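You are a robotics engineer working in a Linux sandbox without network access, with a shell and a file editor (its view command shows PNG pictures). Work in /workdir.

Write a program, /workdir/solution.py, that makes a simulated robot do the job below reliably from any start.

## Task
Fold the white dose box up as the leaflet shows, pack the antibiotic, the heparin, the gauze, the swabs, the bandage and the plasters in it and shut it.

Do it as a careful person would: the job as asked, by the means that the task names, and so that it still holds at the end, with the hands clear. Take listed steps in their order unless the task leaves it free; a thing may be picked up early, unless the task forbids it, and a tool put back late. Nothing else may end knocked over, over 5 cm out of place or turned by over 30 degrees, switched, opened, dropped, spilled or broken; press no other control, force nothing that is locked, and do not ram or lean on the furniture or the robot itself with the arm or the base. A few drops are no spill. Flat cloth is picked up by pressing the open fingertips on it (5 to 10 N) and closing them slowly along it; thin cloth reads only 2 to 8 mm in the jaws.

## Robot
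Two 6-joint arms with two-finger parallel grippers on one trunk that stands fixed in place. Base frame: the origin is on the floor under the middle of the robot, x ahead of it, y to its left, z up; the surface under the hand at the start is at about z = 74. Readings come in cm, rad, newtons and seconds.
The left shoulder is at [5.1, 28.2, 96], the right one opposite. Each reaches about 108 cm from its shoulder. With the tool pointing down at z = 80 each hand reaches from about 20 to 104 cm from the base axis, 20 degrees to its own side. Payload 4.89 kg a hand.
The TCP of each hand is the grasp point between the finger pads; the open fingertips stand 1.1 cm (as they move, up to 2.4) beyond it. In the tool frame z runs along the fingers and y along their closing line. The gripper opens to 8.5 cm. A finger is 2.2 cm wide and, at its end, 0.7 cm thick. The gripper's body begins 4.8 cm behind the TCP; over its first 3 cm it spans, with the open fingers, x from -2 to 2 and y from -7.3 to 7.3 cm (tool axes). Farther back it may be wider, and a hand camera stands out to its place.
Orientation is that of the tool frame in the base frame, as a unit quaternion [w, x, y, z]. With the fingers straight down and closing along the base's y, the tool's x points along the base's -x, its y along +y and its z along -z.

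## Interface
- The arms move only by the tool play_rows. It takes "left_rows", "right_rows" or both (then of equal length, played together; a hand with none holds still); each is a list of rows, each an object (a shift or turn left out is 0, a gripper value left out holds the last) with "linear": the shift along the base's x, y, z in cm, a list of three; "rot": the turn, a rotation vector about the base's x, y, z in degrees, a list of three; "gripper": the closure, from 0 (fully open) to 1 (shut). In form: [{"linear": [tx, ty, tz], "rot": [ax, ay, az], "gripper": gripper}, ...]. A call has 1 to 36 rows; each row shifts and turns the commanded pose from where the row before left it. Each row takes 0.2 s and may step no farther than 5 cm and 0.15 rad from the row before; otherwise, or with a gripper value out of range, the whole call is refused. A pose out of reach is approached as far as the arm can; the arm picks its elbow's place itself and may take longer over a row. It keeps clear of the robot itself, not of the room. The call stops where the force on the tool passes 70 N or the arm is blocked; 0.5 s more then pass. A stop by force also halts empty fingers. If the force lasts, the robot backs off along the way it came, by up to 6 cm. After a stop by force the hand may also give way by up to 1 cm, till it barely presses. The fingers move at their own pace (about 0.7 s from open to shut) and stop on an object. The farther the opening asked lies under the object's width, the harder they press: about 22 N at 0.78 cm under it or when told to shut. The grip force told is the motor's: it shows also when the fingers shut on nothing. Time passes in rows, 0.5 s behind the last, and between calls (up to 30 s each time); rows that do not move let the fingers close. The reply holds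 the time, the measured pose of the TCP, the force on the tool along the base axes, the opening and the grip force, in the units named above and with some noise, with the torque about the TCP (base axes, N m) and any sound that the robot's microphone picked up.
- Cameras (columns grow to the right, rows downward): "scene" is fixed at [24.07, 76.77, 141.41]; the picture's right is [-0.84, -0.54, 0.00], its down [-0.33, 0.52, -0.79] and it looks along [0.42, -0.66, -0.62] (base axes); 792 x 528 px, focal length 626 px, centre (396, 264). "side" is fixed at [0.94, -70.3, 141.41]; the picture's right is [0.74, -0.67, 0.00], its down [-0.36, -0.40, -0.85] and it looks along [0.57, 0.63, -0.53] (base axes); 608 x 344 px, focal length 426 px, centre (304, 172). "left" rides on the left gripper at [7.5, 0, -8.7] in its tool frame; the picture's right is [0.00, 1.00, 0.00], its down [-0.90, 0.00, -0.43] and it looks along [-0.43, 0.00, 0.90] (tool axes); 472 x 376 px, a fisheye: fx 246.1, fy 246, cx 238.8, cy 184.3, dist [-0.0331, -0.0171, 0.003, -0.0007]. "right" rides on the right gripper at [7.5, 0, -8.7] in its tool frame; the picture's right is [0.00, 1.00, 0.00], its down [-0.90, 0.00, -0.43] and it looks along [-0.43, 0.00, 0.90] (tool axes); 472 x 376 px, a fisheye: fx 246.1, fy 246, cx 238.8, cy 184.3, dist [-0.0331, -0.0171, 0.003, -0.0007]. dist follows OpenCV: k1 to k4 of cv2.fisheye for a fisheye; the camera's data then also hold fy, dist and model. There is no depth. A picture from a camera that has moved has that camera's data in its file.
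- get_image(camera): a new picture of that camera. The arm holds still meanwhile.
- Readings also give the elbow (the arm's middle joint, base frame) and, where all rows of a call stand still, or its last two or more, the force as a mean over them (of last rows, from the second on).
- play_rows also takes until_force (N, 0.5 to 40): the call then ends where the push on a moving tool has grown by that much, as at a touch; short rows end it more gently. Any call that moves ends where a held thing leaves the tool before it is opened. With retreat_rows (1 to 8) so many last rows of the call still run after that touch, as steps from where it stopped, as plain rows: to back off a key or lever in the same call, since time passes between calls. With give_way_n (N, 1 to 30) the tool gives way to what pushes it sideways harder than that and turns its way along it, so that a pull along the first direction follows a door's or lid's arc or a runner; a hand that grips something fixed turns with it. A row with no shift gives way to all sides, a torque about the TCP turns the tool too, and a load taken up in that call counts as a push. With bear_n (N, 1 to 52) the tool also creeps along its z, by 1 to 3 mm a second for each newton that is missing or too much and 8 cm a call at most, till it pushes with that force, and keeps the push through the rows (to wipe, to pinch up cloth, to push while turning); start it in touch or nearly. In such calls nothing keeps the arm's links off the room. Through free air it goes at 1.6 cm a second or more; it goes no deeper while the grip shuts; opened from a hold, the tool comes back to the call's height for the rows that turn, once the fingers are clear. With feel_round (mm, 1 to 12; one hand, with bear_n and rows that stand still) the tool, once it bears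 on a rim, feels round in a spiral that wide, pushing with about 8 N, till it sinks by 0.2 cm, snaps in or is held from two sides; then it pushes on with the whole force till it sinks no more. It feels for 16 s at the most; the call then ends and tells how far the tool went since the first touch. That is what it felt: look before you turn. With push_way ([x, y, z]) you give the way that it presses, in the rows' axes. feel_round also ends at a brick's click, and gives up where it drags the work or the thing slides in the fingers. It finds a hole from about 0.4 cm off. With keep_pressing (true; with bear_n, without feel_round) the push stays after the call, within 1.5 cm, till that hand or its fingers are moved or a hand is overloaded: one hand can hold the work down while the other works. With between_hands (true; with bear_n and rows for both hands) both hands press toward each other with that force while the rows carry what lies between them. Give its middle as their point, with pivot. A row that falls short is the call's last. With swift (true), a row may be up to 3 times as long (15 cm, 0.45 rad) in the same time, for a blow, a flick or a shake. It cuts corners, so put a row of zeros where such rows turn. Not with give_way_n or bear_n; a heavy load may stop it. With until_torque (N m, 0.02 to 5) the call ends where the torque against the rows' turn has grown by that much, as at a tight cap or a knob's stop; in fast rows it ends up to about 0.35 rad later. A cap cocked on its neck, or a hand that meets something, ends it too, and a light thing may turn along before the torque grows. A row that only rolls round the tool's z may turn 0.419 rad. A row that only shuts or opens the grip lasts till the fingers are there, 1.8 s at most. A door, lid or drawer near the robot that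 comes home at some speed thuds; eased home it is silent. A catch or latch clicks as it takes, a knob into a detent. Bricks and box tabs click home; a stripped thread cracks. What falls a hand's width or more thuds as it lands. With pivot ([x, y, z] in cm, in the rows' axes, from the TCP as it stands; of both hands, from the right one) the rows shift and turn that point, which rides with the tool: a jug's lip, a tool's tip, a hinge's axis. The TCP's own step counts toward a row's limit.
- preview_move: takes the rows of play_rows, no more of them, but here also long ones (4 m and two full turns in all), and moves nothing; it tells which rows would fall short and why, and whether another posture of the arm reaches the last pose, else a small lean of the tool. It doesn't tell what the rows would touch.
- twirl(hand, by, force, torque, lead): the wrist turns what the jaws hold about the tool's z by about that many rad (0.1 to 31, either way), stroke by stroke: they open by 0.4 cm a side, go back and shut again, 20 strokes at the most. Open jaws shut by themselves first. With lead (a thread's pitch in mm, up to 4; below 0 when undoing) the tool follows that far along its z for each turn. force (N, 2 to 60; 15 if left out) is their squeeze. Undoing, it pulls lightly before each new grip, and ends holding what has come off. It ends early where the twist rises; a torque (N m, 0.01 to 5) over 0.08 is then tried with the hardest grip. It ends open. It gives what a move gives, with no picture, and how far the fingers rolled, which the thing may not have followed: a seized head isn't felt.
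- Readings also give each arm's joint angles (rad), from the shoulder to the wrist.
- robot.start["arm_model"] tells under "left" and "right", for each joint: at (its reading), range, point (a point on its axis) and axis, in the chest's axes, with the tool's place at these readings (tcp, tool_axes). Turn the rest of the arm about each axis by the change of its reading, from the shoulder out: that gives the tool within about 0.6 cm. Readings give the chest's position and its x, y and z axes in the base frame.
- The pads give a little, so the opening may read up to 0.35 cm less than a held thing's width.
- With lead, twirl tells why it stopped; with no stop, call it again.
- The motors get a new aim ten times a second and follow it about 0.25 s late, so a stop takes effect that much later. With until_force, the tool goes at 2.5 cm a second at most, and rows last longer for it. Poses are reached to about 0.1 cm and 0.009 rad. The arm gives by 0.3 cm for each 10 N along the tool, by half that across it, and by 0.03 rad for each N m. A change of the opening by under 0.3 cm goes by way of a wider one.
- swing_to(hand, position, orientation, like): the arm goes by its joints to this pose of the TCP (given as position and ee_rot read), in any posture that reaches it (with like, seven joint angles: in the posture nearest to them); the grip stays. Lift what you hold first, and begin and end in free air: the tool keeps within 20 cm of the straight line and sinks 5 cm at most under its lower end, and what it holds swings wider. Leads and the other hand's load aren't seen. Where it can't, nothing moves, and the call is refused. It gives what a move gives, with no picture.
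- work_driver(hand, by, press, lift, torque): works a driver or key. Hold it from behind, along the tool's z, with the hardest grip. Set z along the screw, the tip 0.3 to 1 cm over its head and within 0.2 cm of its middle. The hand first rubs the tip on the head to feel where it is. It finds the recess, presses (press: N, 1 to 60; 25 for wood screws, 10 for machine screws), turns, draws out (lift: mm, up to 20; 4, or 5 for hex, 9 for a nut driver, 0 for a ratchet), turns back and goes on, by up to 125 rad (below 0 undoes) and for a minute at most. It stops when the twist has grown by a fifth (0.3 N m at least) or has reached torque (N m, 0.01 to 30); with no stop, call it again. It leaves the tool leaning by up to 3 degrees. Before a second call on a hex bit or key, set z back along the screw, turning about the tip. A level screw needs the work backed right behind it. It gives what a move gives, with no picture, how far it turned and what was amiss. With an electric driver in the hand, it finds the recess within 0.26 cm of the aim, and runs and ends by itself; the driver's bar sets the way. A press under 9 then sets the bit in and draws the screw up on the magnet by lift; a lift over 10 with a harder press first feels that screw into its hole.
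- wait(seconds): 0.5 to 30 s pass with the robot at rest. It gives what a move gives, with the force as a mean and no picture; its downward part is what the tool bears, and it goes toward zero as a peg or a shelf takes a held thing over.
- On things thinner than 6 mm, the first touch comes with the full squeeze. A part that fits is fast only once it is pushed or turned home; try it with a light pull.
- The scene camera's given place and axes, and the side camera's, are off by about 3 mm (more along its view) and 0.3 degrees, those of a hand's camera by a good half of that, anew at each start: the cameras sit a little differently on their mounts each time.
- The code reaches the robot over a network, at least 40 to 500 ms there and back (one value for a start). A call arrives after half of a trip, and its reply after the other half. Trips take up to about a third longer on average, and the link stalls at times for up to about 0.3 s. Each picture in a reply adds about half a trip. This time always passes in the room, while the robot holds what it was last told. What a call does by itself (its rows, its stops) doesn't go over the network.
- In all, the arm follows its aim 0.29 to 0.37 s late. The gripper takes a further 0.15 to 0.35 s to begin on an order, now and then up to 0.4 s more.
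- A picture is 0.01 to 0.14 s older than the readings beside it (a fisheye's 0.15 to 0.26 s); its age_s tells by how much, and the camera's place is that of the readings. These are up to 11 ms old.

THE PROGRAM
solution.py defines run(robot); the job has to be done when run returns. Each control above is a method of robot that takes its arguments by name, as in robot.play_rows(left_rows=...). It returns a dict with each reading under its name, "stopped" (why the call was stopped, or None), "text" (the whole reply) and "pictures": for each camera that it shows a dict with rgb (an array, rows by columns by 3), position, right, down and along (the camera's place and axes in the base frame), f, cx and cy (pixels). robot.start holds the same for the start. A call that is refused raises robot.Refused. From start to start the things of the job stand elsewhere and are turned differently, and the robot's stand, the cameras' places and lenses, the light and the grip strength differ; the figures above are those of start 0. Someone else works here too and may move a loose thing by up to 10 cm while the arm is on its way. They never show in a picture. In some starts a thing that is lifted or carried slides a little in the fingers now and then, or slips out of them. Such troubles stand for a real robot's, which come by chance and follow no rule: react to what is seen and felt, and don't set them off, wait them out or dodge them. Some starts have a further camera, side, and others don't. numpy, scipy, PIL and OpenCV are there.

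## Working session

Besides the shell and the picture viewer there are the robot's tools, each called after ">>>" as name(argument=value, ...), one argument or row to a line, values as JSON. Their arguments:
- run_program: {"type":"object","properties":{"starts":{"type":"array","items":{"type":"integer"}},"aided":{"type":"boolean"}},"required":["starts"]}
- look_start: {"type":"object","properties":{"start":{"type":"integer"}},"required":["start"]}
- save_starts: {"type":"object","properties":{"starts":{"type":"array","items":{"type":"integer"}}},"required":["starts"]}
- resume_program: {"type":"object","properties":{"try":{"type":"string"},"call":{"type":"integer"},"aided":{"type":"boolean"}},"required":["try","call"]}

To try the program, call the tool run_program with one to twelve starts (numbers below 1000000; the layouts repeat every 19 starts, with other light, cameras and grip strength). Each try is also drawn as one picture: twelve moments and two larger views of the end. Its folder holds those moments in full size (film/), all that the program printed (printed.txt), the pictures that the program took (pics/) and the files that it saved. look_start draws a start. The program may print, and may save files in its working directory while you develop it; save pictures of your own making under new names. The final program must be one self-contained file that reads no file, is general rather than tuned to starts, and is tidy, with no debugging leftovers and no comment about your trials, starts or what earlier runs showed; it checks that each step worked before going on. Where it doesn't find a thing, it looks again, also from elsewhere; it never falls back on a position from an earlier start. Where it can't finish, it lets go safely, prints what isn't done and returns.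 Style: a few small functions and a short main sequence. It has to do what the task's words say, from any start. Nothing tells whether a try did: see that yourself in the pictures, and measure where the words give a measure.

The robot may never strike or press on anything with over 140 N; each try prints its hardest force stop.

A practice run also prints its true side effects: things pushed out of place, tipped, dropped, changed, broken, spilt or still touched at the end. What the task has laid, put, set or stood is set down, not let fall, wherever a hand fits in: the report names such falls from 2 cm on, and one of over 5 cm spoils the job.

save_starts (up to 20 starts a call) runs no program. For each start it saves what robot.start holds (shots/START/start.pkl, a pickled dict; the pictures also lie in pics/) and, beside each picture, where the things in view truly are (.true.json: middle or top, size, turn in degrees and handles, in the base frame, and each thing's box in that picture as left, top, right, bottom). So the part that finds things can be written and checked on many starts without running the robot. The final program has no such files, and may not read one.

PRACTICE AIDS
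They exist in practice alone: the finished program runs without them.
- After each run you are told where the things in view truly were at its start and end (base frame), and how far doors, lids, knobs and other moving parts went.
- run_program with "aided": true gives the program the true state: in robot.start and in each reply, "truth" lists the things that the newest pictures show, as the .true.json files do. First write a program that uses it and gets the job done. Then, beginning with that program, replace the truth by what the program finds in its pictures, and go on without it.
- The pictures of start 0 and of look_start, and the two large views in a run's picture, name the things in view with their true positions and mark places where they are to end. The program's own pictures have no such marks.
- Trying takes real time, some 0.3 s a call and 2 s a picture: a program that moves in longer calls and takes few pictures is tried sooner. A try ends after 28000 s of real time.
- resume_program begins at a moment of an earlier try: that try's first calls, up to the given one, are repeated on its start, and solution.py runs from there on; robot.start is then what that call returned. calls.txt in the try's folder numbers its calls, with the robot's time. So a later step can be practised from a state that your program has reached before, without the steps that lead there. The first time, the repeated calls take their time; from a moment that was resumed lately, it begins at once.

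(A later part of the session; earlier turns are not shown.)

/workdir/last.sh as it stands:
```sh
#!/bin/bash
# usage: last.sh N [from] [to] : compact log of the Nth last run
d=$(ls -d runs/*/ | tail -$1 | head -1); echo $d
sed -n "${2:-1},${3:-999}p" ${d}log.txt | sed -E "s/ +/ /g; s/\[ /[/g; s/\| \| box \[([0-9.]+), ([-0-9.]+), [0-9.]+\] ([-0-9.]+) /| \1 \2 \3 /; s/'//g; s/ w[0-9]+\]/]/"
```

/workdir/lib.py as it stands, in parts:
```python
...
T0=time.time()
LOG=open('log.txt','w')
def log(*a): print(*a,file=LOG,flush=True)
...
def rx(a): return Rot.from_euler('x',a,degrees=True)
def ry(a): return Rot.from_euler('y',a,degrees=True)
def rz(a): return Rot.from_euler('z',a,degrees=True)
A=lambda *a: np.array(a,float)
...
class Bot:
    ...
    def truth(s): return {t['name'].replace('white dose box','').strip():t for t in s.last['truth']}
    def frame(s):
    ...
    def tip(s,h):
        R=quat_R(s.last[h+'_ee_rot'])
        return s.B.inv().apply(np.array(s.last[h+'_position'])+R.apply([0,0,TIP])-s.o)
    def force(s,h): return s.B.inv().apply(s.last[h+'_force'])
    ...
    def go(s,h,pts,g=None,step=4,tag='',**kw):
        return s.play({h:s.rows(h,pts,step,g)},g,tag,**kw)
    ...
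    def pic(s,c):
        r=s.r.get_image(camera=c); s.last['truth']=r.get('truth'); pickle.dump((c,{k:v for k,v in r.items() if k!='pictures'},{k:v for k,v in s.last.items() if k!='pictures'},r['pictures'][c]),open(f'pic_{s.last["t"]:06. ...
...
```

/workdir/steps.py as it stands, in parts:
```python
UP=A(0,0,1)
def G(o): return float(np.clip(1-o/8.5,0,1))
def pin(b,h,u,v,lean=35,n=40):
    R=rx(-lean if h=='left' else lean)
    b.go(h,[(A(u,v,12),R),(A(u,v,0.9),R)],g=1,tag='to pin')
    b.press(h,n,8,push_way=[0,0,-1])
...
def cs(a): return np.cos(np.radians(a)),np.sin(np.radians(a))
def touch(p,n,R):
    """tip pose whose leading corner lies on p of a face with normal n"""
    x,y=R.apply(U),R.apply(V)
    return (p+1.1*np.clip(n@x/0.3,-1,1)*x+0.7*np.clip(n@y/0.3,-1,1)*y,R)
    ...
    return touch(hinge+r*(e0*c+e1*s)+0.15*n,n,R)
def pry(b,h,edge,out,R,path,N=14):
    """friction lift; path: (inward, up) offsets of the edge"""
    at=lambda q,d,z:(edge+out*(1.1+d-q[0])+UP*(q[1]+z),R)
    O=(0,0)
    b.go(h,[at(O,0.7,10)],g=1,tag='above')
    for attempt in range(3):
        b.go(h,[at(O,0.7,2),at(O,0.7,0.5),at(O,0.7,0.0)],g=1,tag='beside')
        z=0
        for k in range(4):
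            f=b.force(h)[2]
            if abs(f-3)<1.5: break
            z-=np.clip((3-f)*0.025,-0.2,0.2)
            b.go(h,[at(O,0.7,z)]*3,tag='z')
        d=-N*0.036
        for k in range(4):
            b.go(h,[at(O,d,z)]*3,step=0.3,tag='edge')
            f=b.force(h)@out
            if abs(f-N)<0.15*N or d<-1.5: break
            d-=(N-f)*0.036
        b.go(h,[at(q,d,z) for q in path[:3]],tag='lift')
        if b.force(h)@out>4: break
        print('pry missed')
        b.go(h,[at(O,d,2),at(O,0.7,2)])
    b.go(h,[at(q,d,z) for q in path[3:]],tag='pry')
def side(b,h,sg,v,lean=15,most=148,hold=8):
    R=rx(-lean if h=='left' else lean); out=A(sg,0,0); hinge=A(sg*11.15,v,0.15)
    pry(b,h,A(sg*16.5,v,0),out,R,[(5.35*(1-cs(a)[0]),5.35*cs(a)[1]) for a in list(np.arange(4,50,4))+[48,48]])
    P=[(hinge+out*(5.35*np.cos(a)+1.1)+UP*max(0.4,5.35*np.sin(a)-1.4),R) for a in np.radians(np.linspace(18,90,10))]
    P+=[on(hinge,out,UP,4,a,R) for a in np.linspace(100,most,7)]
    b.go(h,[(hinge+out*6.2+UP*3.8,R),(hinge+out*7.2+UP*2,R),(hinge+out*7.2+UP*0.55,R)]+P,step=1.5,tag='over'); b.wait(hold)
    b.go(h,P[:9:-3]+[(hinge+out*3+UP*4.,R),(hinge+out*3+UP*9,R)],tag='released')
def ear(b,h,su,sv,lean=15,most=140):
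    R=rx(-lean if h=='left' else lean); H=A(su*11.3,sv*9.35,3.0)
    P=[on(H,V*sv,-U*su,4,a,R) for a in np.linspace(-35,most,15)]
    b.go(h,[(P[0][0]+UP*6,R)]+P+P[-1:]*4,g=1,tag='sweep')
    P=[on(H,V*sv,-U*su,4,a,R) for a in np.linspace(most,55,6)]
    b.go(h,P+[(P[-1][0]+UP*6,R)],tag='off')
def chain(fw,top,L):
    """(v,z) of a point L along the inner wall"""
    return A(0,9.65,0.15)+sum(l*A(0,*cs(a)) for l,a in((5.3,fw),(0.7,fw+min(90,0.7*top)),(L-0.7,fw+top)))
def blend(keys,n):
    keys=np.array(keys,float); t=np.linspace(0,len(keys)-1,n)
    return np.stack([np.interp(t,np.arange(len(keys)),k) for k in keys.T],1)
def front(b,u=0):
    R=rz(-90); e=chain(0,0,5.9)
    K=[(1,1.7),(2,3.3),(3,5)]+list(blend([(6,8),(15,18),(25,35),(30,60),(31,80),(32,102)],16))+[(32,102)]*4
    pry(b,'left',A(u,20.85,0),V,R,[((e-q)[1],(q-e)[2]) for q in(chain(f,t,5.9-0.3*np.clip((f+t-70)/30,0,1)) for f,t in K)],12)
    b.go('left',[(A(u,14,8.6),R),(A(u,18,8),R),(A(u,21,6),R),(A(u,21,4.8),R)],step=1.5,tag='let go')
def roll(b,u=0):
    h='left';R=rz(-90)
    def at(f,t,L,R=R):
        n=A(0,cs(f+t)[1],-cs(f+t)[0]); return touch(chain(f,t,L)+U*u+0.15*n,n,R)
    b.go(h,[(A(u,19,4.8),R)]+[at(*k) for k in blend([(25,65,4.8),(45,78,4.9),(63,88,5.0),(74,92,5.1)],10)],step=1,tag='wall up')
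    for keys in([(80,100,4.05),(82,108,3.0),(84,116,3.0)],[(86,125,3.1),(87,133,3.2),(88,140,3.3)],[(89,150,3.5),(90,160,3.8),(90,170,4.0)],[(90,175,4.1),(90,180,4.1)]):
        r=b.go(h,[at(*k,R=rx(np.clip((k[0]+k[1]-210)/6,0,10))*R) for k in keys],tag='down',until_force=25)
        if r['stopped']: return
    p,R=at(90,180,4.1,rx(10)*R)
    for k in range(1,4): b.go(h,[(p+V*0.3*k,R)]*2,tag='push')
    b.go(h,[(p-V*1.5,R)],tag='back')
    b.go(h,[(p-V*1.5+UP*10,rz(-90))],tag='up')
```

```bash
cd /workdir && ./last.sh 1 | cut -c1-200 | grep -A8 "^\[80.8"; cat runs/013_start0/calls.txt | sed -n 26,38p; cat runs/013_start0/printed.txt
```

```text
[80.8] off l:[9.26 12.3 8.79] F[0.2 -0.2 -0.2] o0.02 | 64.1 9.6 162.0 0 {lfe: 71.8, ls: 80.6, rs: 81.1}
[84.0] above l:[0.07 22.64 9.93] F[0.3 -0.1 0.5] o0.02 | 64.1 9.6 162.0 0 {ls: 80.6, rs: 81.1}
[85.6] beside l:[-0.02 22.6 -0.03] F[1. -0.2 1.3] o0.02 | 64.1 9.6 162.0 0 {ls: 80.6, rs: 81.1}
[87.0] z l:[-0.02 22.6 -0.03] F[0.9 0.1 1.1] o0.02 | 64.1 9.6 162.0 0 {ls: 80.6, rs: 81.1}
[88.5] z l:[-0.01 22.61 -0.03] F[0.3 -2. 4. ] o0.02 | 64.1 9.6 162.0 0 {ls: 80.6, rs: 81.1}
[90.5] edge l:[-0.03 21.81 0. ] F[0.5 6.3 2.4] o0.02 | 64.1 9.6 162.0 0 {ls: 80.6, rs: 81.1}
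[91.9] edge l:[-0.03 21.8 0. ] F[0.6 12.6 3. ] o0.02 | 64.1 9.6 162.0 0 {ls: 80.6, rs: 81.1}
[93.4] lift l:[-0.01 21.71 1.06] F[-0.8 12.8 0.7] o0.02 | 64.1 9.5 162.0 0 {iw: 2.4, wt: 2.7, fw: 2.8, ls: 80.6, rs: 81.1}
[98.2] pry l:[0.03 11.15 6.98] F[-1.1 0.2 -1.3] o0.02 | 64.1 9.5 162.0 0 {fw: 0.9, wt: 3.1, rfe: 72.3, lfe: 71.7, iw: -1.6, ls: 80.6}
26 85.6 s play_rows
27 87.0 s play_rows
28 88.5 s play_rows
29 90.5 s play_rows
30 91.9 s play_rows
31 93.4 s play_rows
32 98.2 s play_rows
33 101.0 s play_rows
34 106.3 s play_rows
35 108.1 s play_rows
36 109.5 s play_rows
37 111.2 s play_rows
38 112.5 s play_rows
```

```bash
cd /workdir
python3 - <<'E'
s=open('steps.py').read()
a=s.index('def front('); z=s.index('    for keys in([(80,100')
s=s[:a]+'''def front(b,u=0):
    R=rz(-90)
    pry(b,'left',A(u,20.85,0),V,R,[(11.2-(11.2-0.3*a/55)*cs(a)[0],11.2*cs(a)[1]) for a in [2,4,6]+list(np.linspace(11,52,9))+[52,52]],12)
    b.go('left',[(A(u,19,8.6),R),(A(u,22,5),R),(A(u,22.5,1.9),R)],step=1.5,tag='let go')
def roll(b,u=0):
    h='left';R=rz(-90)
    def at(f,t,L,R=R):
        n=A(0,cs(f+t)[1],-cs(f+t)[0]); return touch(chain(f,t,L)+U*u+0.15*n,n,R)
    b.go(h,[(chain(f,t,5.9)+A(u,1.2,-1.2),R) for f,t in blend([(13,6),(22,22),(28,42),(30,60)],9)],step=1,tag='curl')
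    b.go(h,[at(*k) for k in blend([(30,60,4.7),(35,80,4.7),(48,90,4.7)],6)],step=1,tag='curl')
    b.go(h,[at(*k) for k in blend([(48,90,4.7),(63,92,4.9),(74,92,5.1)],5)],step=1,tag='wall up')
'''+s[z:]
open('steps.py','w').write(s)
E
cat > exp.py <<'E'
def run(robot):
    b=Bot(robot)
    front(b); roll(b)
    b.pic('left');b.pic('scene')
E
cat lib.py steps.py exp.py > solution.py
```

```text
(no output)
```

>>> resume_program(
  try="013_start0",
  call=24,
  aided=true,
)

```text
start 0: the program ran to its end; ended at 120 s after 22 calls; force stops 0; side effects: dose box is still touched; picture: runs/014_start0/film.png
truly, at the start (base frame, cm): white dose box middle [63.8, 9.6, 74.1], turned 163.0 degrees; antibiotic middle [55.8, 41.5, 75.1], turned 90.0 degrees; white dose box inside top [63.8, 9.4, 74.3], turned 163.0 degrees; heparin middle [88.8, 38.4, 75.0], turned -105.0 degrees; gauze middle [65.1, 38.9, 75.0], turned -122.0 degrees; swabs middle [77.2, -33.1, 75.1], turned 83.0 degrees; bandage middle [56.0, -33.6, 75.2], turned -12.0 degrees; plasters middle [64.1, -50.2, 74.9], turned -92.0 degrees; white dose box right front ear middle [54.3, 25.4, 74.1], turned to -0.0 degrees (shut 90.0, open 0.0); white dose box wall top middle [68.4, 24.2, 74.1], turned to -0.0 degrees (shut 90.0, open 0.0); white dose box front wall middle [67.5, 21.3, 74.1], turned to -0.0 degrees (shut 90.0, open 0.0); white dose box inner wall middle [69.3, 27.0, 74.1], turned to -0.0 degrees (shut 90.0, open 0.0); white dose box lid middle [56.6, -13.5, 74.1], turned to 0.0 degrees (shut 90.0, open 0.0); white dose box lid flap middle [53.2, -24.3, 74.1], turned to 0.0 degrees (shut 90.0, open 0.0); white dose box right lid wing middle [44.3, -10.0,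 74.1], turned to 0.0 degrees (shut 90.0, open 0.0); white dose box right side middle [50.7, 13.7, 74.1], turned to 0.0 degrees (shut 90.0, open 0.0)
truly, at the end (base frame, cm): white dose box middle [64.1, 9.6, 74.1], turned 162.0 degrees; antibiotic middle [55.8, 41.5, 75.1], turned 90.0 degrees; white dose box inside top [64.1, 9.4, 74.3], turned 162.0 degrees; heparin middle [88.8, 38.4, 75.0], turned -105.0 degrees; gauze middle [65.1, 38.9, 75.0], turned -122.0 degrees; swabs middle [77.2, -33.1, 75.1], turned 83.0 degrees; bandage middle [56.0, -33.6, 75.2], turned -12.0 degrees; plasters middle [64.1, -50.2, 74.9], turned -92.0 degrees; white dose box back wall middle [60.4, -2.2, 74.2], turned to 0.3 degrees (shut 90.0, open 0.0); white dose box left back ear middle [71.5, -5.6, 76.7], turned to -0.4 degrees (shut 90.0, open 0.0); white dose box left side middle [75.2, 6.1, 76.8], turned to 80.5 degrees (shut 90.0, open 0.0); white dose box right back ear middle [49.4, 1.4, 76.8], turned to -0.3 degrees (shut 90.0, open 0.0); white dose box right side middle [53.1, 13.0, 76.8], turned to 81.1 degrees (shut 90.0, open 0.0); white dose box right front ear middle [58.8, 21.9, 77.2], turned to 72.3 degrees (shut 90.0, open 0.0); white dose box left front ear middle [75.6, 16.6, 77.2], turned to 71.7 degrees (shut 90.0, open 0.0); white dose box front wall middle [67.8, 21.3, 74.2], turned to 0.5 degrees (shut 90.0, open 0.0)
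truly, parts that move: white dose box right front ear turns from 90 (shut) to 0 (open) degrees: -0 at the start, -12.7 to 136.5 on the way, 72.3 at the end; white dose box wall top turns from 90 (shut) to 0 (open) degrees: -0 at the start, -0.6 to 2.6 on the way, -0.6 at the end; white dose box front wall turns from 90 (shut) to 0 (open) degrees: -0 at the start, -0 to 2.9 on the way, 0.5 at the end; white dose box inner wall turns from 90 (shut) to 0 (open) degrees: -0 at the start, -0.4 to 2.3 on the way, -0.4 at the end; white dose box lid turns from 90 (shut) to 0 (open) degrees: 0 at the start, -0.2 to 0 on the way, -0.2 at the end; white dose box lid flap turns from 90 (shut) to 0 (open) degrees: 0 at the start, 0 to 0 on the way, 0 at the end; white dose box right lid wing turns from 90 (shut) to 0 (open) degrees: 0 at the start, 0 to 0 on the way, 0 at the end; white dose box right side turns from 90 (shut) to 0 (open) degrees: 0 at the start, 0 to 140.8 on the way, 81.1 at the end
```

```bash
cd /workdir; ./last.sh 1 | cut -c1-260 | grep -v -E "\] (z|above|beside|edge|lift|to pin|press) "
```

```text
runs/014_start0/
[96.2] pry l:[-0.06 16.93 8.81] F[1.3 -0.1 -0.5] o0.03 | 64.1 9.5 162.0 0 {wt: -0.6, ls: 80.6, rs: 81.1}
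[98.8] let go l:[-0.17 22.7 1.86] F[-0.1 0.4 -0.2] o0.03 | 64.1 9.5 162.0 0 {wt: -0.6, ls: 80.6, rs: 81.1}
[102.4] curl l:[-0.13 15.89 7.45] F[0.5 -0.3 0.3] o0.03 | 64.1 9.5 162.0 0 {wt: -0.6, rfe: 72.3, lfe: 71.7, ls: 80.6}
[104.5] curl l:[-0.06 11.37 7.47] F[0. 0.5 -1. ] o0.03 | 64.1 9.5 162.0 0 {wt: -0.6, rfe: 72.3, lfe: 71.7, ls: 80.6}
[107.1] wall up l:[-0.09 7.36 6.93] F[0.3 -0.2 -1. ] o0.03 | 64.1 9.5 162.0 0 {rfe: 72.3, lfe: 71.7, wt: -0.6, ls: 80.6}
[108.9] down l:[-0.18 6.5 4.92] F[1. 0.3 -0.4] o0.03 | 64.1 9.5 162.0 0 {rfe: 72.3, lfe: 71.7, wt: -0.6, ls: 80.6}
[110.4] down l:[-0.14 6.36 3.58] F[0. 0.3 0.6] o0.03 | 64.1 9.6 162.0 0 {rfe: 72.3, lfe: 71.7, wt: -0.6, ls: 80.6}
[111.9] down l:[-0.13 7.42 2.07] F[0.1 -1.4 0.4] o0.03 | 64.1 9.6 162.0 0 {wt: -0.6, rfe: 72.3, lfe: 71.7, ls: 80.6}
[113.2] down l:[-0.13 7.9 1.84] F[-0.2 0. 0.4] o0.03 | 64.1 9.6 162.0 0 {wt: -0.6, rfe: 72.3, lfe: 71.7, ls: 80.6}
[114.4] push l:[-0.11 8.2 1.86] F[-0.6 -0.2 -1.2] o0.03 | 64.1 9.6 162.0 0 {wt: -0.6, rfe: 72.3, lfe: 71.7, ls: 80.6}
[115.6] push l:[-0.12 8.55 1.87] F[-0.2 0. 0.2] o0.03 | 64.1 9.6 162.0 0 {wt: -0.6, rfe: 72.3, lfe: 71.7, ls: 80.6}
[116.9] push l:[-0.08 8.83 1.9 ] F[0.1 0. 0.5] o0.03 | 64.1 9.6 162.0 0 {wt: -0.6, rfe: 72.3, lfe: 71.7, ls: 80.6}
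[117.9] back l:[-0.14 6.57 1.86] F[-0.1 0.2 -0.1] o0.03 | 64.1 9.6 162.0 0 {rfe: 72.3, lfe: 71.7, wt: -0.6, rs: 81.1}
[119.4] up l:[0.01 6.48 11.79] F[0. 0.2 0.5] o0.03 | 64.1 9.6 162.0 0 {ls: 80.5, rs: 81.1, rfe: 72.3, lfe: 71.7}
```

```bash
cd /workdir
cat > exp.py <<'E'
def edge_z(b):
    T=b.truth(); f,w,i=[T[k]['now'] if k in T else 0 for k in('front wall','wall top','inner wall')]
    return round(5.3*cs(f)[1]+0.7*cs(f+w)[1]+5.2*cs(f+w+i)[1],2)
def trial(b,r0,r1,y0,y1,o,N=12,far=False):
    h='left'
    def at(inw,z,rho,psi):
        R=rz(psi)*ry(rho)*rz(-90)
        return (A(0,20.85-inw,z)-R.apply([1.1,o/2+0.7,1.3*(o/8.5)**2]),R)
    b.go(h,[at(-0.7,2,r0,y0),at(-0.7,0.5,r0,y0),at(-0.7,-0.05,r0,y0)],g=G(o),tag='beside')
    z=-0.05
    for k in range(4):
        f=b.force(h)[2]
        if abs(f-3)<1.5: break
        z-=np.clip((3-f)*0.025,-0.2,0.2)
        b.go(h,[at(-0.7,z,r0,y0)]*3,tag='z')
    d=N*0.036
    for k in range(4):
        b.go(h,[at(d,z,r0,y0)]*3,step=0.3,tag='edge')
        f=b.force(h)[1]
        if abs(f-N)<0.15*N or d>1.5: break
        d+=(N-f)*0.036
    b.go(h,[at(d+0.03*k,z+0.4*k,r0,y0) for k in(1,2,3)],tag='lift')
    e0=edge_z(b);F0=b.force(h); d+=0.09; z+=1.2
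    b.go(h,[at(d,z,r1,y0)]*2,tag='roll'); e1=edge_z(b);F1=b.force(h)
    b.go(h,[at(d-0.05,z,r1,y1)]*2,tag='yaw'); e2=edge_z(b);F2=b.force(h)
    R=rz(y1)*ry(r1)*rz(-90)
    low=b.tip(h)[2]+R.apply([1.1,-o/2-0.7,1.3*(o/8.5)**2])[2]
    print((r0,r1,y0,y1,o),'edge',e0,e1,e2,'lowcorner %.2f'%low,F0[1:].round(0),F1[1:].round(0),F2[1:].round(0))
    if far:
        b.go(h,[at(d-0.15+11.2-(11.2-0.3*a/55)*cs(a)[0],z-1.2+11.2*cs(a)[1],r1,y1) for a in np.linspace(11,52,9)],tag='pry')
        print('far',edge_z(b))
    else: b.go(h,[at(-0.9,z,r1,y1),at(-0.9,2,r1,y1)],step=1,tag='let go')
    b.frame()
def run(robot):
    b=Bot(robot)
    b.go('left',[(A(0,23,9),rz(-90))],g=1)
    for a in((0,-25,0,0,0),(8,-25,0,0,0),(8,-25,-4,4,0),(4,-30,-2,2,0),(8,-15,-4,4,1.5),(8,-15,-2,2,1.5),(4,-12,-3,3,2.5)): trial(b,*a)
    trial(b,8,-25,-4,4,0,far=True)
E
cat lib.py steps.py exp.py > solution.py
```

```text
(no output)
```

>>> resume_program(
  try="013_start0",
  call=24,
  aided=true,
)

```text
start 0: the program ran to its end; ended at 204 s after 75 calls; force stops 0; side effects: dose box is still touched; dose box inner is still touched; picture: runs/015_start0/film.png
truly, at the start (base frame, cm): white dose box middle [63.8, 9.6, 74.1], turned 163.0 degrees; antibiotic middle [55.8, 41.5, 75.1], turned 90.0 degrees; white dose box inside top [63.8, 9.4, 74.3], turned 163.0 degrees; heparin middle [88.8, 38.4, 75.0], turned -105.0 degrees; gauze middle [65.1, 38.9, 75.0], turned -122.0 degrees; swabs middle [77.2, -33.1, 75.1], turned 83.0 degrees; bandage middle [56.0, -33.6, 75.2], turned -12.0 degrees; plasters middle [64.1, -50.2, 74.9], turned -92.0 degrees; white dose box right front ear middle [54.3, 25.4, 74.1], turned to -0.0 degrees (shut 90.0, open 0.0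); white dose box wall top middle [68.4, 24.2, 74.1], turned to -0.0 degrees (shut 90.0, open 0.0); white dose box front wall middle [67.5, 21.3, 74.1], turned to -0.0 degrees (shut 90.0, open 0.0); white dose box inner wall middle [69.3, 27.0, 74.1], turned to -0.0 degrees (shut 90.0, open 0.0); white dose box lid middle [56.6, -13.5, 74.1], turned to 0.0 degrees (shut 90.0, open 0.0); white dose box lid flap middle [53.2, -24.3, 74.1], turned to 0.0 degrees (shut 90.0, open 0.0); white dose box right lid wing middle [44.3, -10.0, 74.1], turned to 0.0 degrees (shut 90.0, open 0.0); white dose box right side middle [50.7, 13.7, 74.1], turned to 0.0 degrees (shut 90.0, open 0.0)
truly, at the end (base frame, cm): white dose box middle [64.0, 9.4, 74.1], turned 163.0 degrees; antibiotic middle [55.8, 41.5, 75.1], turned 90.0 degrees; white dose box inside top [64.0, 9.2, 74.3], turned 163.0 degrees; heparin middle [88.8, 38.4, 75.0], turned -105.0 degrees; gauze middle [65.1, 38.9, 75.0], turned -122.0 degrees; swabs middle [77.2, -33.1, 75.1], turned 83.0 degrees; bandage middle [56.0, -33.6, 75.2], turned -12.0 degrees; plasters middle [64.1, -50.2, 74.9], turned -92.0 degrees; white dose box inner wall middle [68.4, 23.6, 80.8], turned to 11.2 degrees (shut 90.0, open 0.0); white dose box back wall middle [60.4, -2.4, 74.2], turned to 0.3 degrees (shut 90.0, open 0.0); white dose box wall top middle [68.1, 22.5, 78.1], turned to 12.2 degrees (shut 90.0, open 0.0); white dose box front wall middle [67.5, 20.5, 76.0], turned to 43.6 degrees (shut 90.0, open 0.0); white dose box right front ear middle [58.5, 21.7, 77.3], turned to 74.8 degrees (shut 90.0, open 0.0); white dose box left back ear middle [71.6, -5.8, 76.7], turned to -0.3 degrees (shut 90.0, open 0.0); white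 dose box left side middle [75.2, 5.9, 76.7], turned to 77.7 degrees (shut 90.0, open 0.0); white dose box right back ear middle [49.2, 1.1, 76.7], turned to -0.3 degrees (shut 90.0, open 0.0)
truly, parts that move: white dose box right front ear turns from 90 (shut) to 0 (open) degrees: -0 at the start, -0 to 74.8 on the way, 74.8 at the end; white dose box wall top turns from 90 (shut) to 0 (open) degrees: -0 at the start, -0 to 12.2 on the way, 12.2 at the end; white dose box front wall turns from 90 (shut) to 0 (open) degrees: -0 at the start, -0 to 43.6 on the way, 43.6 at the end; white dose box inner wall turns from 90 (shut) to 0 (open) degrees: -0 at the start, -0 to 11.2 on the way, 11.2 at the end; white dose box lid turns from 90 (shut) to 0 (open) degrees: 0 at the start, 0 to 0 on the way, 0 at the end; white dose box lid flap turns from 90 (shut) to 0 (open) degrees: 0 at the start, 0 to 0 on the way, 0 at the end; white dose box right lid wing turns from 90 (shut) to 0 (open) degrees: 0 at the start, 0 to 0 on the way, 0 at the end; white dose box right side turns from 90 (shut) to 0 (open) degrees: 0 at the start, 0 to 81.1 on the way, 81 at the end
(0, -25, 0, 0, 0) edge 1.15 0.75 0.75 lowcorner 0.58 [15.  1.] [12.  1.] [12. -0.]
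(8, -25, 0, 0, 0) edge 1.58 1.15 1.14 lowcorner 0.67 [11.  1.] [12.  1.] [11.  1.]
(8, -25, -4, 4, 0) edge 1.44 1.26 1.32 lowcorner 0.56 [11.  0.] [9. 1.] [11.  0.]
(4, -30, -2, 2, 0) edge 1.32 1.13 1.15 lowcorner 0.40 [13.  0.] [13.  1.] [12.  1.]
(8, -15, -4, 4, 1.5) edge 1.33 1.3 1.32 lowcorner 0.40 [9. 0.] [11. -0.] [14.  0.]
(8, -15, -2, 2, 1.5) edge 1.25 1.28 1.36 lowcorner 0.47 [11.  0.] [12.  0.] [17.  1.]
(4, -12, -3, 3, 2.5) edge 1.31 1.37 1.24 lowcorner 0.35 [12.  0.] [13.  1.] [16.  1.]
(8, -25, -4, 4, 0) edge 1.59 1.33 1.39 lowcorner 0.70 [10.  0.] [10.  0.] [10.  0.]
far 9.02
```

```bash
cd /workdir
python3 - <<'E'
s=open('steps.py').read()
a=s.index('def pry('); z=s.index('def side(')
s=s[:a]+'''def pry(b,h,edge,out,R,path,N=14,rock=None):
    """friction lift; path: (inward, up) offsets of the edge; rock: side the hand leans to afterwards"""
    def at(q,d,z,rho=6,psi=3):
        if rock is None: return (edge+out*(1.1+d-q[0])+UP*(q[1]+z),R)
        k=np.cross(rock,out)[2]
        Q=rz(psi*k)*Rot.from_rotvec(np.cross(rock,UP)*rho,degrees=True)
        return (edge+out*(d-q[0])+UP*(q[1]+z-0.05)+Q.apply(out*1.1+rock*0.7),Q*R)
    O=(0,0)
    b.go(h,[at(O,0.7,10)],g=1,tag='above')
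    for attempt in range(3):
        b.go(h,[at(O,0.7,2),at(O,0.7,0.5),at(O,0.7,0.0)],g=1,tag='beside')
        z=0
        for k in range(4):
            f=b.force(h)[2]
            if abs(f-3)<1.5: break
            z-=np.clip((3-f)*0.025,-0.2,0.2)
            b.go(h,[at(O,0.7,z)]*3,tag='z')
        d=-N*0.036
        for k in range(4):
            b.go(h,[at(O,d,z)]*3,step=0.3,tag='edge')
            f=b.force(h)@out
            if abs(f-N)<0.15*N or d<-1.5: break
            d-=(N-f)*0.036
        P=[at(q,d,z) for q in path[:3]]
        if rock is not None: P+=[at(path[2],d,z,-28),at(path[2],d+0.05,z,-28,-3)]
        b.go(h,P,tag='lift')
        if b.force(h)@out>4: break
        print('pry missed')
        b.go(h,[at(O,d,2),at(O,0.7,2)])
    b.go(h,[at(q,d,z,-28,-3) for q in path[3:]],tag='pry')
'''+s[z:]
s=s.replace("+[52,52]],12)","+[52,52]],12,-U)")
open('steps.py','w').write(s)
E
cat > exp.py <<'E'
def run(robot):
    b=Bot(robot)
    front(b); roll(b)
    b.pic('left');b.pic('scene')
E
python3 - <<'E'
exec(open('/workdir/lib.py').read().replace("open('log.txt','w')","None")); exec(open('/workdir/steps.py').read())
rock=-U;out=V
for rho,psi in((6,3),(-28,-3)):
    k=np.cross(rock,out)[2]; Q=rz(psi*k)*Rot.from_rotvec(np.cross(rock,UP)*rho,degrees=True); print(Q.as_euler('xyz',degrees=True),Q.apply(out*1.1+rock*0.7), -(Q*rz(-90)).apply([1.1,0.7,0]))
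E
cat lib.py steps.py exp.py > solution.py
```

```text
[ 0.  6. -3.] [-0.64  1.13  0.07] [-0.64  1.13  0.07]
[  0. -28.   3.] [-0.67  1.07 -0.33] [-0.67  1.07 -0.33]
```

>>> resume_program(
  try="013_start0",
  call=24,
  aided=true,
)

```text
start 0: the program ran to its end; ended at 121 s after 22 calls; force stops 0; side effects: dose box is still touched; picture: runs/016_start0/film.png
truly, at the start (base frame, cm): white dose box middle [63.8, 9.6, 74.1], turned 163.0 degrees; antibiotic middle [55.8, 41.5, 75.1], turned 90.0 degrees; white dose box inside top [63.8, 9.4, 74.3], turned 163.0 degrees; heparin middle [88.8, 38.4, 75.0], turned -105.0 degrees; gauze middle [65.1, 38.9, 75.0], turned -122.0 degrees; swabs middle [77.2, -33.1, 75.1], turned 83.0 degrees; bandage middle [56.0, -33.6, 75.2], turned -12.0 degrees; plasters middle [64.1, -50.2, 74.9], turned -92.0 degrees; white dose box right front ear middle [54.3, 25.4, 74.1], turned to -0.0 degrees (shut 90.0, open 0.0); white dose box wall top middle [68.4, 24.2, 74.1], turned to -0.0 degrees (shut 90.0, open 0.0); white dose box front wall middle [67.5, 21.3, 74.1], turned to -0.0 degrees (shut 90.0, open 0.0); white dose box inner wall middle [69.3, 27.0, 74.1], turned to -0.0 degrees (shut 90.0, open 0.0); white dose box lid middle [56.6, -13.5, 74.1], turned to 0.0 degrees (shut 90.0, open 0.0); white dose box lid flap middle [53.2, -24.3, 74.1], turned to 0.0 degrees (shut 90.0, open 0.0); white dose box right lid wing middle [44.3, -10.0, 74.1], turned to 0.0 degrees (shut 90.0, open 0.0); white dose box right side middle [50.7, 13.7, 74.1], turned to 0.0 degrees (shut 90.0, open 0.0)
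truly, at the end (base frame, cm): white dose box middle [64.1, 9.5, 74.1], turned 162.0 degrees; antibiotic middle [55.8, 41.5, 75.1], turned 90.0 degrees; white dose box inside top [64.1, 9.4, 74.3], turned 162.0 degrees; heparin middle [88.8, 38.4, 75.0], turned -105.0 degrees; gauze middle [65.1, 38.9, 75.0], turned -122.0 degrees; swabs middle [77.2, -33.1, 75.1], turned 83.0 degrees; bandage middle [56.0, -33.6, 75.2], turned -12.0 degrees; plasters middle [64.1, -50.2, 74.9], turned -92.0 degrees; white dose box back wall middle [60.4, -2.2, 74.2], turned to 0.3 degrees (shut 90.0, open 0.0); white dose box left back ear middle [71.5, -5.7, 76.7], turned to -0.4 degrees (shut 90.0, open 0.0); white dose box left side middle [75.2, 6.0, 76.8], turned to 80.5 degrees (shut 90.0, open 0.0); white dose box right back ear middle [49.4, 1.3, 76.8], turned to -0.3 degrees (shut 90.0, open 0.0); white dose box right side middle [53.1, 13.0, 76.8], turned to 81.1 degrees (shut 90.0, open 0.0); white dose box right front ear middle [58.8, 21.9, 77.2], turned to 72.3 degrees (shut 90.0, open 0.0); white dose box left front ear middle [75.6, 16.6, 77.2], turned to 71.7 degrees (shut 90.0, open 0.0); white dose box front wall middle [67.8, 21.2, 74.7], turned to 11.3 degrees (shut 90.0, open 0.0)
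truly, parts that move: white dose box right front ear turns from 90 (shut) to 0 (open) degrees: -0 at the start, -0 to 72.4 on the way, 72.3 at the end; white dose box wall top turns from 90 (shut) to 0 (open) degrees: -0 at the start, -0 to 30.1 on the way, 13.7 at the end; white dose box front wall turns from 90 (shut) to 0 (open) degrees: -0 at the start, -0 to 32 on the way, 11.3 at the end; white dose box inner wall turns from 90 (shut) to 0 (open) degrees: -0 at the start, -1.2 to 13.3 on the way, -1.2 at the end; white dose box lid turns from 90 (shut) to 0 (open) degrees: 0 at the start, 0 to 0 on the way, 0 at the end; white dose box lid flap turns from 90 (shut) to 0 (open) degrees: 0 at the start, 0 to 0 on the way, 0 at the end; white dose box right lid wing turns from 90 (shut) to 0 (open) degrees: 0 at the start, 0 to 0 on the way, 0 at the end; white dose box right side turns from 90 (shut) to 0 (open) degrees: 0 at the start, 0 to 81.1 on the way, 81.1 at the end
```

```bash
cd /workdir; ./last.sh 1 | cut -c1-260 | grep -v -E "\] (z|above|beside|edge|to pin|press) "
```

```text
runs/016_start0/
[94.4] lift l:[-0.8 21.72 0.8 ] F[-0.1 12.7 0.5] o0.03 | 64.1 9.5 162.0 0 {iw: 2.6, wt: 2.9, fw: 1.0, ls: 80.6, rfe: 72.4}
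[97.6] pry l:[-0.82 16.92 8.49] F[-1.1 3.9 2.5] o0.03 | 64.1 9.5 162.0 0 {iw: 13.3, wt: 30.1, fw: 32.0, rfe: 72.4, ls: 80.6}
[100.6] let go l:[-0.13 22.64 1.82] F[-0.5 0.4 0.1] o0.03 | 64.1 9.5 162.0 0 {wt: 10.3, fw: 9.5, ls: 80.6, rs: 81.1}
[104.2] curl l:[-0.12 15.79 7.48] F[0.1 0. -0.2] o0.03 | 64.1 9.5 162.0 0 {iw: -1.2, wt: 13.7, fw: 11.3, rfe: 72.3, lfe: 71.7, ls: 80.6}
[106.3] curl l:[-0.05 11.31 7.53] F[0.1 -0.7 -0.5] o0.03 | 64.1 9.5 162.0 0 {fw: 11.3, wt: 13.7, iw: -1.2, rfe: 72.3, lfe: 71.7, ls: 80.6}
[108.7] wall up l:[-0.15 7.35 6.94] F[0.5 -0.3 0. ] o0.03 | 64.1 9.5 162.0 0 {fw: 11.3, rfe: 72.3, wt: 13.7, lfe: 71.7, iw: -1.2, ls: 80.6}
[110.5] down l:[-0.17 6.47 4.94] F[-1.3 0.4 -0.3] o0.03 | 64.1 9.5 162.0 0 {fw: 11.3, rfe: 72.3, wt: 13.7, lfe: 71.7, iw: -1.2, ls: 80.6}
[112.0] down l:[-0.19 6.33 3.55] F[-0.3 -0.1 -1.2] o0.03 | 64.1 9.5 162.0 0 {fw: 11.3, rfe: 72.3, wt: 13.7, lfe: 71.7, iw: -1.2, ls: 80.6}
[113.5] down l:[-0.17 7.37 2.02] F[0.5 0.2 -0.7] o0.03 | 64.1 9.5 162.0 0 {fw: 11.3, wt: 13.7, rfe: 72.3, lfe: 71.7, iw: -1.2, ls: 80.6}
[114.8] down l:[-0.13 7.86 1.89] F[0. 0.6 -0.6] o0.03 | 64.1 9.5 162.0 0 {fw: 11.3, wt: 13.7, rfe: 72.3, lfe: 71.7, iw: -1.2, ls: 80.6}
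[116.0] push l:[-0.13 8.17 1.94] F[0.2 -0.2 -1.1] o0.03 | 64.1 9.5 162.0 0 {fw: 11.3, wt: 13.7, rfe: 72.3, lfe: 71.7, iw: -1.2, ls: 80.6}
[117.2] push l:[-0.16 8.51 1.92] F[-0.1 0.6 -0.6] o0.03 | 64.1 9.5 162.0 0 {fw: 11.3, wt: 13.7, rfe: 72.3, lfe: 71.7, iw: -1.2, ls: 80.6}
[118.4] push l:[-0.1 8.81 1.89] F[0.3 0.2 0.7] o0.03 | 64.1 9.5 162.0 0 {fw: 11.3, wt: 13.7, rfe: 72.3, lfe: 71.7, iw: -1.2, ls: 80.5}
[119.5] back l:[-0.11 6.47 1.93] F[-0.3 -0.2 0.2] o0.03 | 64.1 9.5 162.0 0 {fw: 11.3, wt: 13.7, rfe: 72.3, lfe: 71.7, iw: -1.2, rs: 81.1}
[120.9] up l:[-0.01 6.43 11.83] F[-0.5 0.8 0. ] o0.03 | 64.1 9.5 162.0 0 {ls: 80.5, rs: 81.1, rfe: 72.3, lfe: 71.7, fw: 11.3}
```

```bash
cd /workdir && sed -n '1,3p;28,36p' runs/016_start0/calls.txt; cat > exp.py <<'E'
def run(robot):
    b=Bot(robot); h='left';R=rz(-90);u=0
    def at(f,t,L,R=R):
        n=A(0,cs(f+t)[1],-cs(f+t)[0]); return touch(chain(f,t,L)+U*u+0.15*n,n,R)
    for f,t in blend([(10,10),(22,22),(30,40),(34,56)],7): b.go(h,[(chain(f,t,5.9)+A(u,0.85,-1.3),R)],step=1,tag='curl %d %d'%(f,t))
    for k in blend([(34,56,4.6),(40,78,4.6),(50,88,4.7),(63,92,4.9),(74,92,5.1)],9)[1:]: b.go(h,[at(*k)],step=1,tag='curl %s'%k)
    for k in [(80,100,4.05),(82,108,3.0),(84,116,3.0),(86,125,3.1),(87,133,3.2),(88,140,3.3),(89,150,3.5),(90,160,3.8),(90,170,4.0),(90,175,4.1),(90,180,4.1)]:
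        r=b.go(h,[at(*k,R=rx(np.clip((k[0]+k[1]-210)/6,0,10))*R)],tag='down %s'%(k,),until_force=25)
        if r['stopped'] or np.linalg.norm(b.force(h))>35: return
    p,R=at(90,180,4.1,rx(10)*R)
    for k in range(1,4): b.go(h,[(p+V*0.3*k,R)]*2,tag='push')
    b.go(h,[(p-V*1.5,R)],tag='back')
    b.go(h,[(p-V*1.5+UP*10,rz(-90))],tag='up')
E
cat lib.py steps.py exp.py > solution.py
```

```text
1 3.0 s play_rows
2 5.5 s play_rows
3 9.1 s play_rows
28 90.3 s play_rows
29 91.8 s play_rows
30 94.4 s play_rows
31 97.6 s play_rows
32 100.6 s play_rows
33 104.2 s play_rows
34 106.3 s play_rows
35 108.7 s play_rows
36 110.5 s play_rows
```

>>> resume_program(
  try="016_start0",
  call=32,
  aided=true,
)

```text
start 0: the program ran to its end; ended at 127 s after 23 calls; force stops 0; side effects: dose box is still touched; dose box roll is still touched; dose box inner is still touched; picture: runs/017_start0/film.png
truly, at the start (base frame, cm): white dose box middle [63.8, 9.6, 74.1], turned 163.0 degrees; antibiotic middle [55.8, 41.5, 75.1], turned 90.0 degrees; white dose box inside top [63.8, 9.4, 74.3], turned 163.0 degrees; heparin middle [88.8, 38.4, 75.0], turned -105.0 degrees; gauze middle [65.1, 38.9, 75.0], turned -122.0 degrees; swabs middle [77.2, -33.1, 75.1], turned 83.0 degrees; bandage middle [56.0, -33.6, 75.2], turned -12.0 degrees; plasters middle [64.1, -50.2, 74.9], turned -92.0 degrees; white dose box right front ear middle [54.3, 25.4, 74.1], turned to -0.0 degrees (shut 90.0, open 0.0); white dose box wall top middle [68.4, 24.2, 74.1], turned to -0.0 degrees (shut 90.0, open 0.0); white dose box front wall middle [67.5, 21.3, 74.1], turned to -0.0 degrees (shut 90.0, open 0.0); white dose box inner wall middle [69.3, 27.0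, 74.1], turned to -0.0 degrees (shut 90.0, open 0.0); white dose box lid middle [56.6, -13.5, 74.1], turned to 0.0 degrees (shut 90.0, open 0.0); white dose box lid flap middle [53.2, -24.3, 74.1], turned to 0.0 degrees (shut 90.0, open 0.0); white dose box right lid wing middle [44.3, -10.0, 74.1], turned to 0.0 degrees (shut 90.0, open 0.0); white dose box right side middle [50.7, 13.7, 74.1], turned to 0.0 degrees (shut 90.0, open 0.0)
truly, at the end (base frame, cm): white dose box middle [64.1, 9.5, 74.1], turned 162.0 degrees; antibiotic middle [55.8, 41.5, 75.1], turned 90.0 degrees; white dose box inside top [64.1, 9.3, 74.3], turned 162.0 degrees; heparin middle [88.8, 38.4, 75.0], turned -105.0 degrees; gauze middle [65.1, 38.9, 75.0], turned -122.0 degrees; swabs middle [77.2, -33.1, 75.1], turned 83.0 degrees; bandage middle [56.0, -33.6, 75.2], turned -12.0 degrees; plasters middle [64.1, -50.2, 74.9], turned -92.0 degrees; white dose box wall top middle [66.3, 16.4, 78.7], turned to 113.0 degrees (shut 90.0, open 0.0); white dose box inner wall middle [65.7, 14.4, 76.7], turned to -5.3 degrees (shut 90.0, open 0.0); white dose box front wall middle [66.7, 17.7, 76.6], turned to 114.1 degrees (shut 90.0, open 0.0); white dose box back wall middle [60.4, -2.2, 74.2], turned to 0.3 degrees (shut 90.0, open 0.0); white dose box right front ear middle [54.4, 19.3, 76.6], turned to 172.0 degrees (shut 90.0, open 0.0); white dose box left front ear middle [77.8, 11.9, 76.6], turned to 172.0 degrees (shut 90.0, open 0.0); white dose box left back ear middle [72.4, -6.0, 76.3], turned to -0.4 degrees (shut 90.0, open 0.0); white dose box left side middle [76.1, 5.7, 76.4], turned to 56.5 degrees (shut 90.0, open 0.0)
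truly, parts that move: white dose box right front ear turns from 90 (shut) to 0 (open) degrees: -0 at the start, -0 to 172 on the way, 172 at the end; white dose box wall top turns from 90 (shut) to 0 (open) degrees: -0 at the start, -0 to 113 on the way, 113 at the end; white dose box front wall turns from 90 (shut) to 0 (open) degrees: -0 at the start, -0 to 114.1 on the way, 114.1 at the end; white dose box inner wall turns from 90 (shut) to 0 (open) degrees: -0 at the start, -5.3 to 13.3 on the way, -5.3 at the end; white dose box lid turns from 90 (shut) to 0 (open) degrees: 0 at the start, 0 to 0 on the way, 0 at the end; white dose box lid flap turns from 90 (shut) to 0 (open) degrees: 0 at the start, 0 to 0 on the way, 0 at the end; white dose box right lid wing turns from 90 (shut) to 0 (open) degrees: 0 at the start, 0 to 0 on the way, 0 at the end; white dose box right side turns from 90 (shut) to 0 (open) degrees: 0 at the start, 0 to 81.1 on the way, 81.1 at the end
```

```bash
cd /workdir; ./last.sh 1 | cut -c1-260 | sed -E 's/o0.0. \|//'
```

```text
runs/017_start0/
[101.8] curl 10 10 l:[-0.15 21.44 1.95] F[-0.3 5.7 1.5]  64.1 9.5 162.0 0 {wt: 10.8, fw: 9.6, ls: 80.6, rs: 81.1}
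[103.0] curl 16 16 l:[-0.11 20.84 3.48] F[-1.2 3.9 1.1]  64.1 9.5 162.0 0 {iw: 2.7, wt: 15.2, fw: 14.6, ls: 80.6, rs: 81.1}
[104.3] curl 22 22 l:[-0.03 19.83 5.06] F[-0.1 4. 1.4]  64.1 9.5 162.0 0 {iw: 5.7, wt: 20.0, fw: 20.9, ls: 80.6, rs: 81.1}
[105.5] curl 26 31 l:[0.01 18.67 6.26] F[-1.1 4.2 2.3]  64.1 9.5 162.0 0 {iw: 8.2, wt: 24.0, fw: 26.6, ls: 80.6, lfe: 71.7}
[106.7] curl 30 40 l:[-0.07 17.4 7.2 ] F[1.8 3.8 1.9]  64.1 9.5 162.0 0 {iw: 10.4, wt: 27.5, fw: 32.7, rfe: 72.3, lfe: 71.7, ls: 80.6}
[108.0] curl 32 48 l:[-0.04 16.41 7.62] F[-0.5 3.8 2.2]  64.1 9.5 162.0 0 {iw: 11.7, wt: 29.7, fw: 37.0, rfe: 73.2, lfe: 72.6, ls: 79.4}
[109.2] curl 34 56 l:[-0.09 15.24 7.89] F[-1. 4. 1.6]  64.1 9.5 162.0 0 {iw: 10.9, wt: 29.0, fw: 45.5, rfe: 75.3, lfe: 74.8, ls: 77.2}
[110.3] curl [37. 67. 4.6] l:[-0.07 14.31 8.13] F[-0.3 3.7 1.2]  64.1 9.5 162.0 0 {iw: 10.3, wt: 28.6, fw: 51.3, rfe: 77.0, lfe: 76.5, ls: 76.0}
[111.5] curl [40. 78. 4.6] l:[-0.03 13.18 8.04] F[-1.1 2.8 2.5]  64.1 9.5 162.0 0 {iw: 7.5, wt: 24.6, fw: 62.6, rfe: 80.8, lfe: 80.6, ls: 75.1}
[112.8] curl [45. 83. 4.65] l:[-0.03 12.15 8.09] F[0.3 2.8 2.2]  64.1 9.5 162.0 0 {iw: 6.7, wt: 23.3, fw: 70.9, rfe: 83.7, lfe: 83.5, ls: 75.1}
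[114.0] curl [50. 88. 4.7] l:[-0. 11.06 7.93] F[-0.4 1.5 2.6]  64.1 9.5 162.0 0 {iw: 5.7, wt: 21.8, fw: 80.2, rfe: 86.6, lfe: 86.5, ls: 75.1}
[115.2] curl [56.5 90. 4.8] l:[-0.02 10.03 7.76] F[-0.8 0.9 2.6]  64.1 9.5 162.0 0 {iw: 5.4, wt: 21.3, fw: 88.5, rfe: 90.5, lfe: 90.5, ls: 75.1}
[116.4] curl [63. 92. 4.9] l:[0. 9.12 7.53] F[-0.7 4.3 4. ]  64.1 9.5 162.0 0 {iw: 5.9, wt: 24.3, fw: 94.7, rfe: 108.8, lfe: 108.1, ls: 75.1}
[117.5] curl [68.5 92. 5. ] l:[-0.01 8.41 7.28] F[0.3 5.9 2.4]  64.1 9.5 162.0 0 {iw: 8.0, wt: 28.7, fw: 98.4, lfe: 128.2, rfe: 132.7, ls: 73.2}
[118.7] curl [74. 92. 5.1] l:[0.04 7.43 7.04] F[1. 6. 1.8]  64.1 9.5 162.0 0 {iw: 9.7, wt: 33.6, fw: 102.9, lfe: 141.3, rfe: 149.7, ls: 69.9}
[120.0] down (80, 100, 4.05) l:[0. 6.78 6.16] F[0.1 4.3 5.8]  64.1 9.5 162.0 0 {iw: 10.5, wt: 51.0, fw: 104.6, lfe: 144.4, rfe: 149.3, ls: 68.4}
[121.0] down (82, 108, 3.0) l:[0.02 6.72 5.93] F[-0.7 -1.2 9.7]  64.1 9.5 162.0 0 {iw: 10.5, wt: 56.0, fw: 104.6, lfe: 148.0, rfe: 147.6, ls: 68.5}
[122.1] down (84, 116, 3.0) l:[0.02 6.44 5.47] F[0.2 3.5 10.7]  64.1 9.5 162.0 0 {wt: 63.3, iw: 9.5, fw: 106.7, rfe: 154.5, lfe: 154.6, ls: 67.4}
[123.2] down (86, 125, 3.1) l:[0.01 6.27 5.33] F[-2. 2.3 18. ]  64.1 9.5 162.0 0 {wt: 66.1, iw: 5.7, fw: 108.8, rfe: 155.5, lfe: 155.5, ls: 64.8}
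[124.2] down (87, 133, 3.2) l:[0.03 6.06 5.18] F[-4. -1.6 24.9]  64.1 9.5 162.0 0 {wt: 70.4, iw: 2.1, fw: 110.6, rfe: 155.8, lfe: 155.7, ls: 61.9}
[125.2] down (88, 140, 3.3) l:[0.03 5.95 4.84] F[-4. -7. 25.3]  64.1 9.5 162.0 0 {wt: 84.2, iw: 0.6, fw: 112.0, rfe: 159.2, lfe: 159.2, ls: 59.1}
[126.3] down (89, 150, 3.5) l:[0.04 5.9 4.48] F[-3.5 -10.4 29.4]  64.1 9.5 162.0 0 {wt: 104.1, iw: -1.3, fw: 113.7, lfe: 168.4, rfe: 168.4, ls: 57.4}
[127.3] down (90, 160, 3.8) l:[0.04 5.92 4.35] F[-5.8 -15.9 39.2]  64.1 9.5 162.0 0 {wt: 112.9, iw: -5.3, fw: 114.1, rfe: 172.0, lfe: 172.0, ls: 56.5}
```

```bash
cd /workdir
python3 - <<'E'
s=open('steps.py').read()
a=s.index('def ear('); z=s.index('def chain(')
s=s[:a]+'''def ear(b,h,su,sv,lean=15,gap=2.0,hold=1):
    R=rx(-lean if h=='left' else lean)*rz(-90 if h=='left' else 90); o=5.0; H=A(su*11.15,sv*9.35,3.0)
    at=lambda a:(H+A(su*(-4*np.sin(np.radians(a))+o/2+0.35),sv*4*np.cos(np.radians(a)),0),R)
    b.go(h,[(at(-45)[0]+UP*7,R),at(-45)]+[at(a) for a in np.linspace(-45,135,14)],g=G(o),tag='sweep')
    end=H+A(su*(0.15-gap/2),-sv*3.8,0)
    p=at(135)[0]; n=6
    b.go(h,[(p+(end-p)*k/n,R) for k in range(1,n+1)]+[(end,R)]*5,g=[G(o+(gap-o)*k/n) for k in range(1,n+1)],tag='pinch')
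    b.go(h,[(end+UP*4,R),(end+UP*8,R)],step=2,tag='off')
'''+s[z:]
s=s.replace("most=148,hold=8","most=164,hold=6").replace("np.linspace(100,most,7)","np.linspace(100,most,9)")
a=s.index('def roll(')
s=s[:a]+'''def roll(b,u=0):
    h='left';R=rz(-90)
    def at(f,t,L,R=R):
        n=A(0,cs(f+t)[1],-cs(f+t)[0]); return touch(chain(f,t,L)+U*u+0.15*n,n,R)
    b.go(h,[(chain(f,t,5.9)+A(u,0.85,-1.0),R) for f,t in blend([(10,10),(22,25),(33,38),(48,38)],7)]+[at(*k) for k in blend([(55,36,4.8),(72,30,4.8),(88,27,4.8)],6)],step=1,tag='wall up')
    for k in [(90,40,4.8),(90,55,4.9),(90,70,5.0),(90,82,5.1),(90,92,4.05),(90,104,3.0),(90,116,3.0),(90,127,3.1),(90,138,3.3),(90,150,3.5),(90,160,3.8),(90,170,4.0),(90,180,4.1)]:
        r=b.go(h,[at(*k,R=rx(np.clip((k[0]+k[1]-210)/6,0,10))*R)],tag='down %s'%(k,),until_force=25)
        if r['stopped'] or np.linalg.norm(b.force(h))>30: return
    p,R=at(90,180,4.1,rx(10)*R)
    for k in range(1,4): b.go(h,[(p+V*0.3*k,R)]*2,tag='push')
    b.go(h,[(p-V*1.5,R)],tag='back')
    b.go(h,[(p-V*1.5+UP*10,rz(-90))],tag='up')
'''
open('steps.py','w').write(s)
E
cat > exp.py <<'E'
def run(robot):
    b=Bot(robot)
    pin(b,'right',0,-5,n=45)
    side(b,'left',1,6); b.frame()
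    side(b,'left',-1,6); b.frame()
    ear(b,'left',-1,1); ear(b,'left',1,1); b.frame()
    front(b); roll(b)
    b.pic('left');b.pic('scene')
E
cat lib.py steps.py exp.py > solution.py
```

```text
(no output)
```

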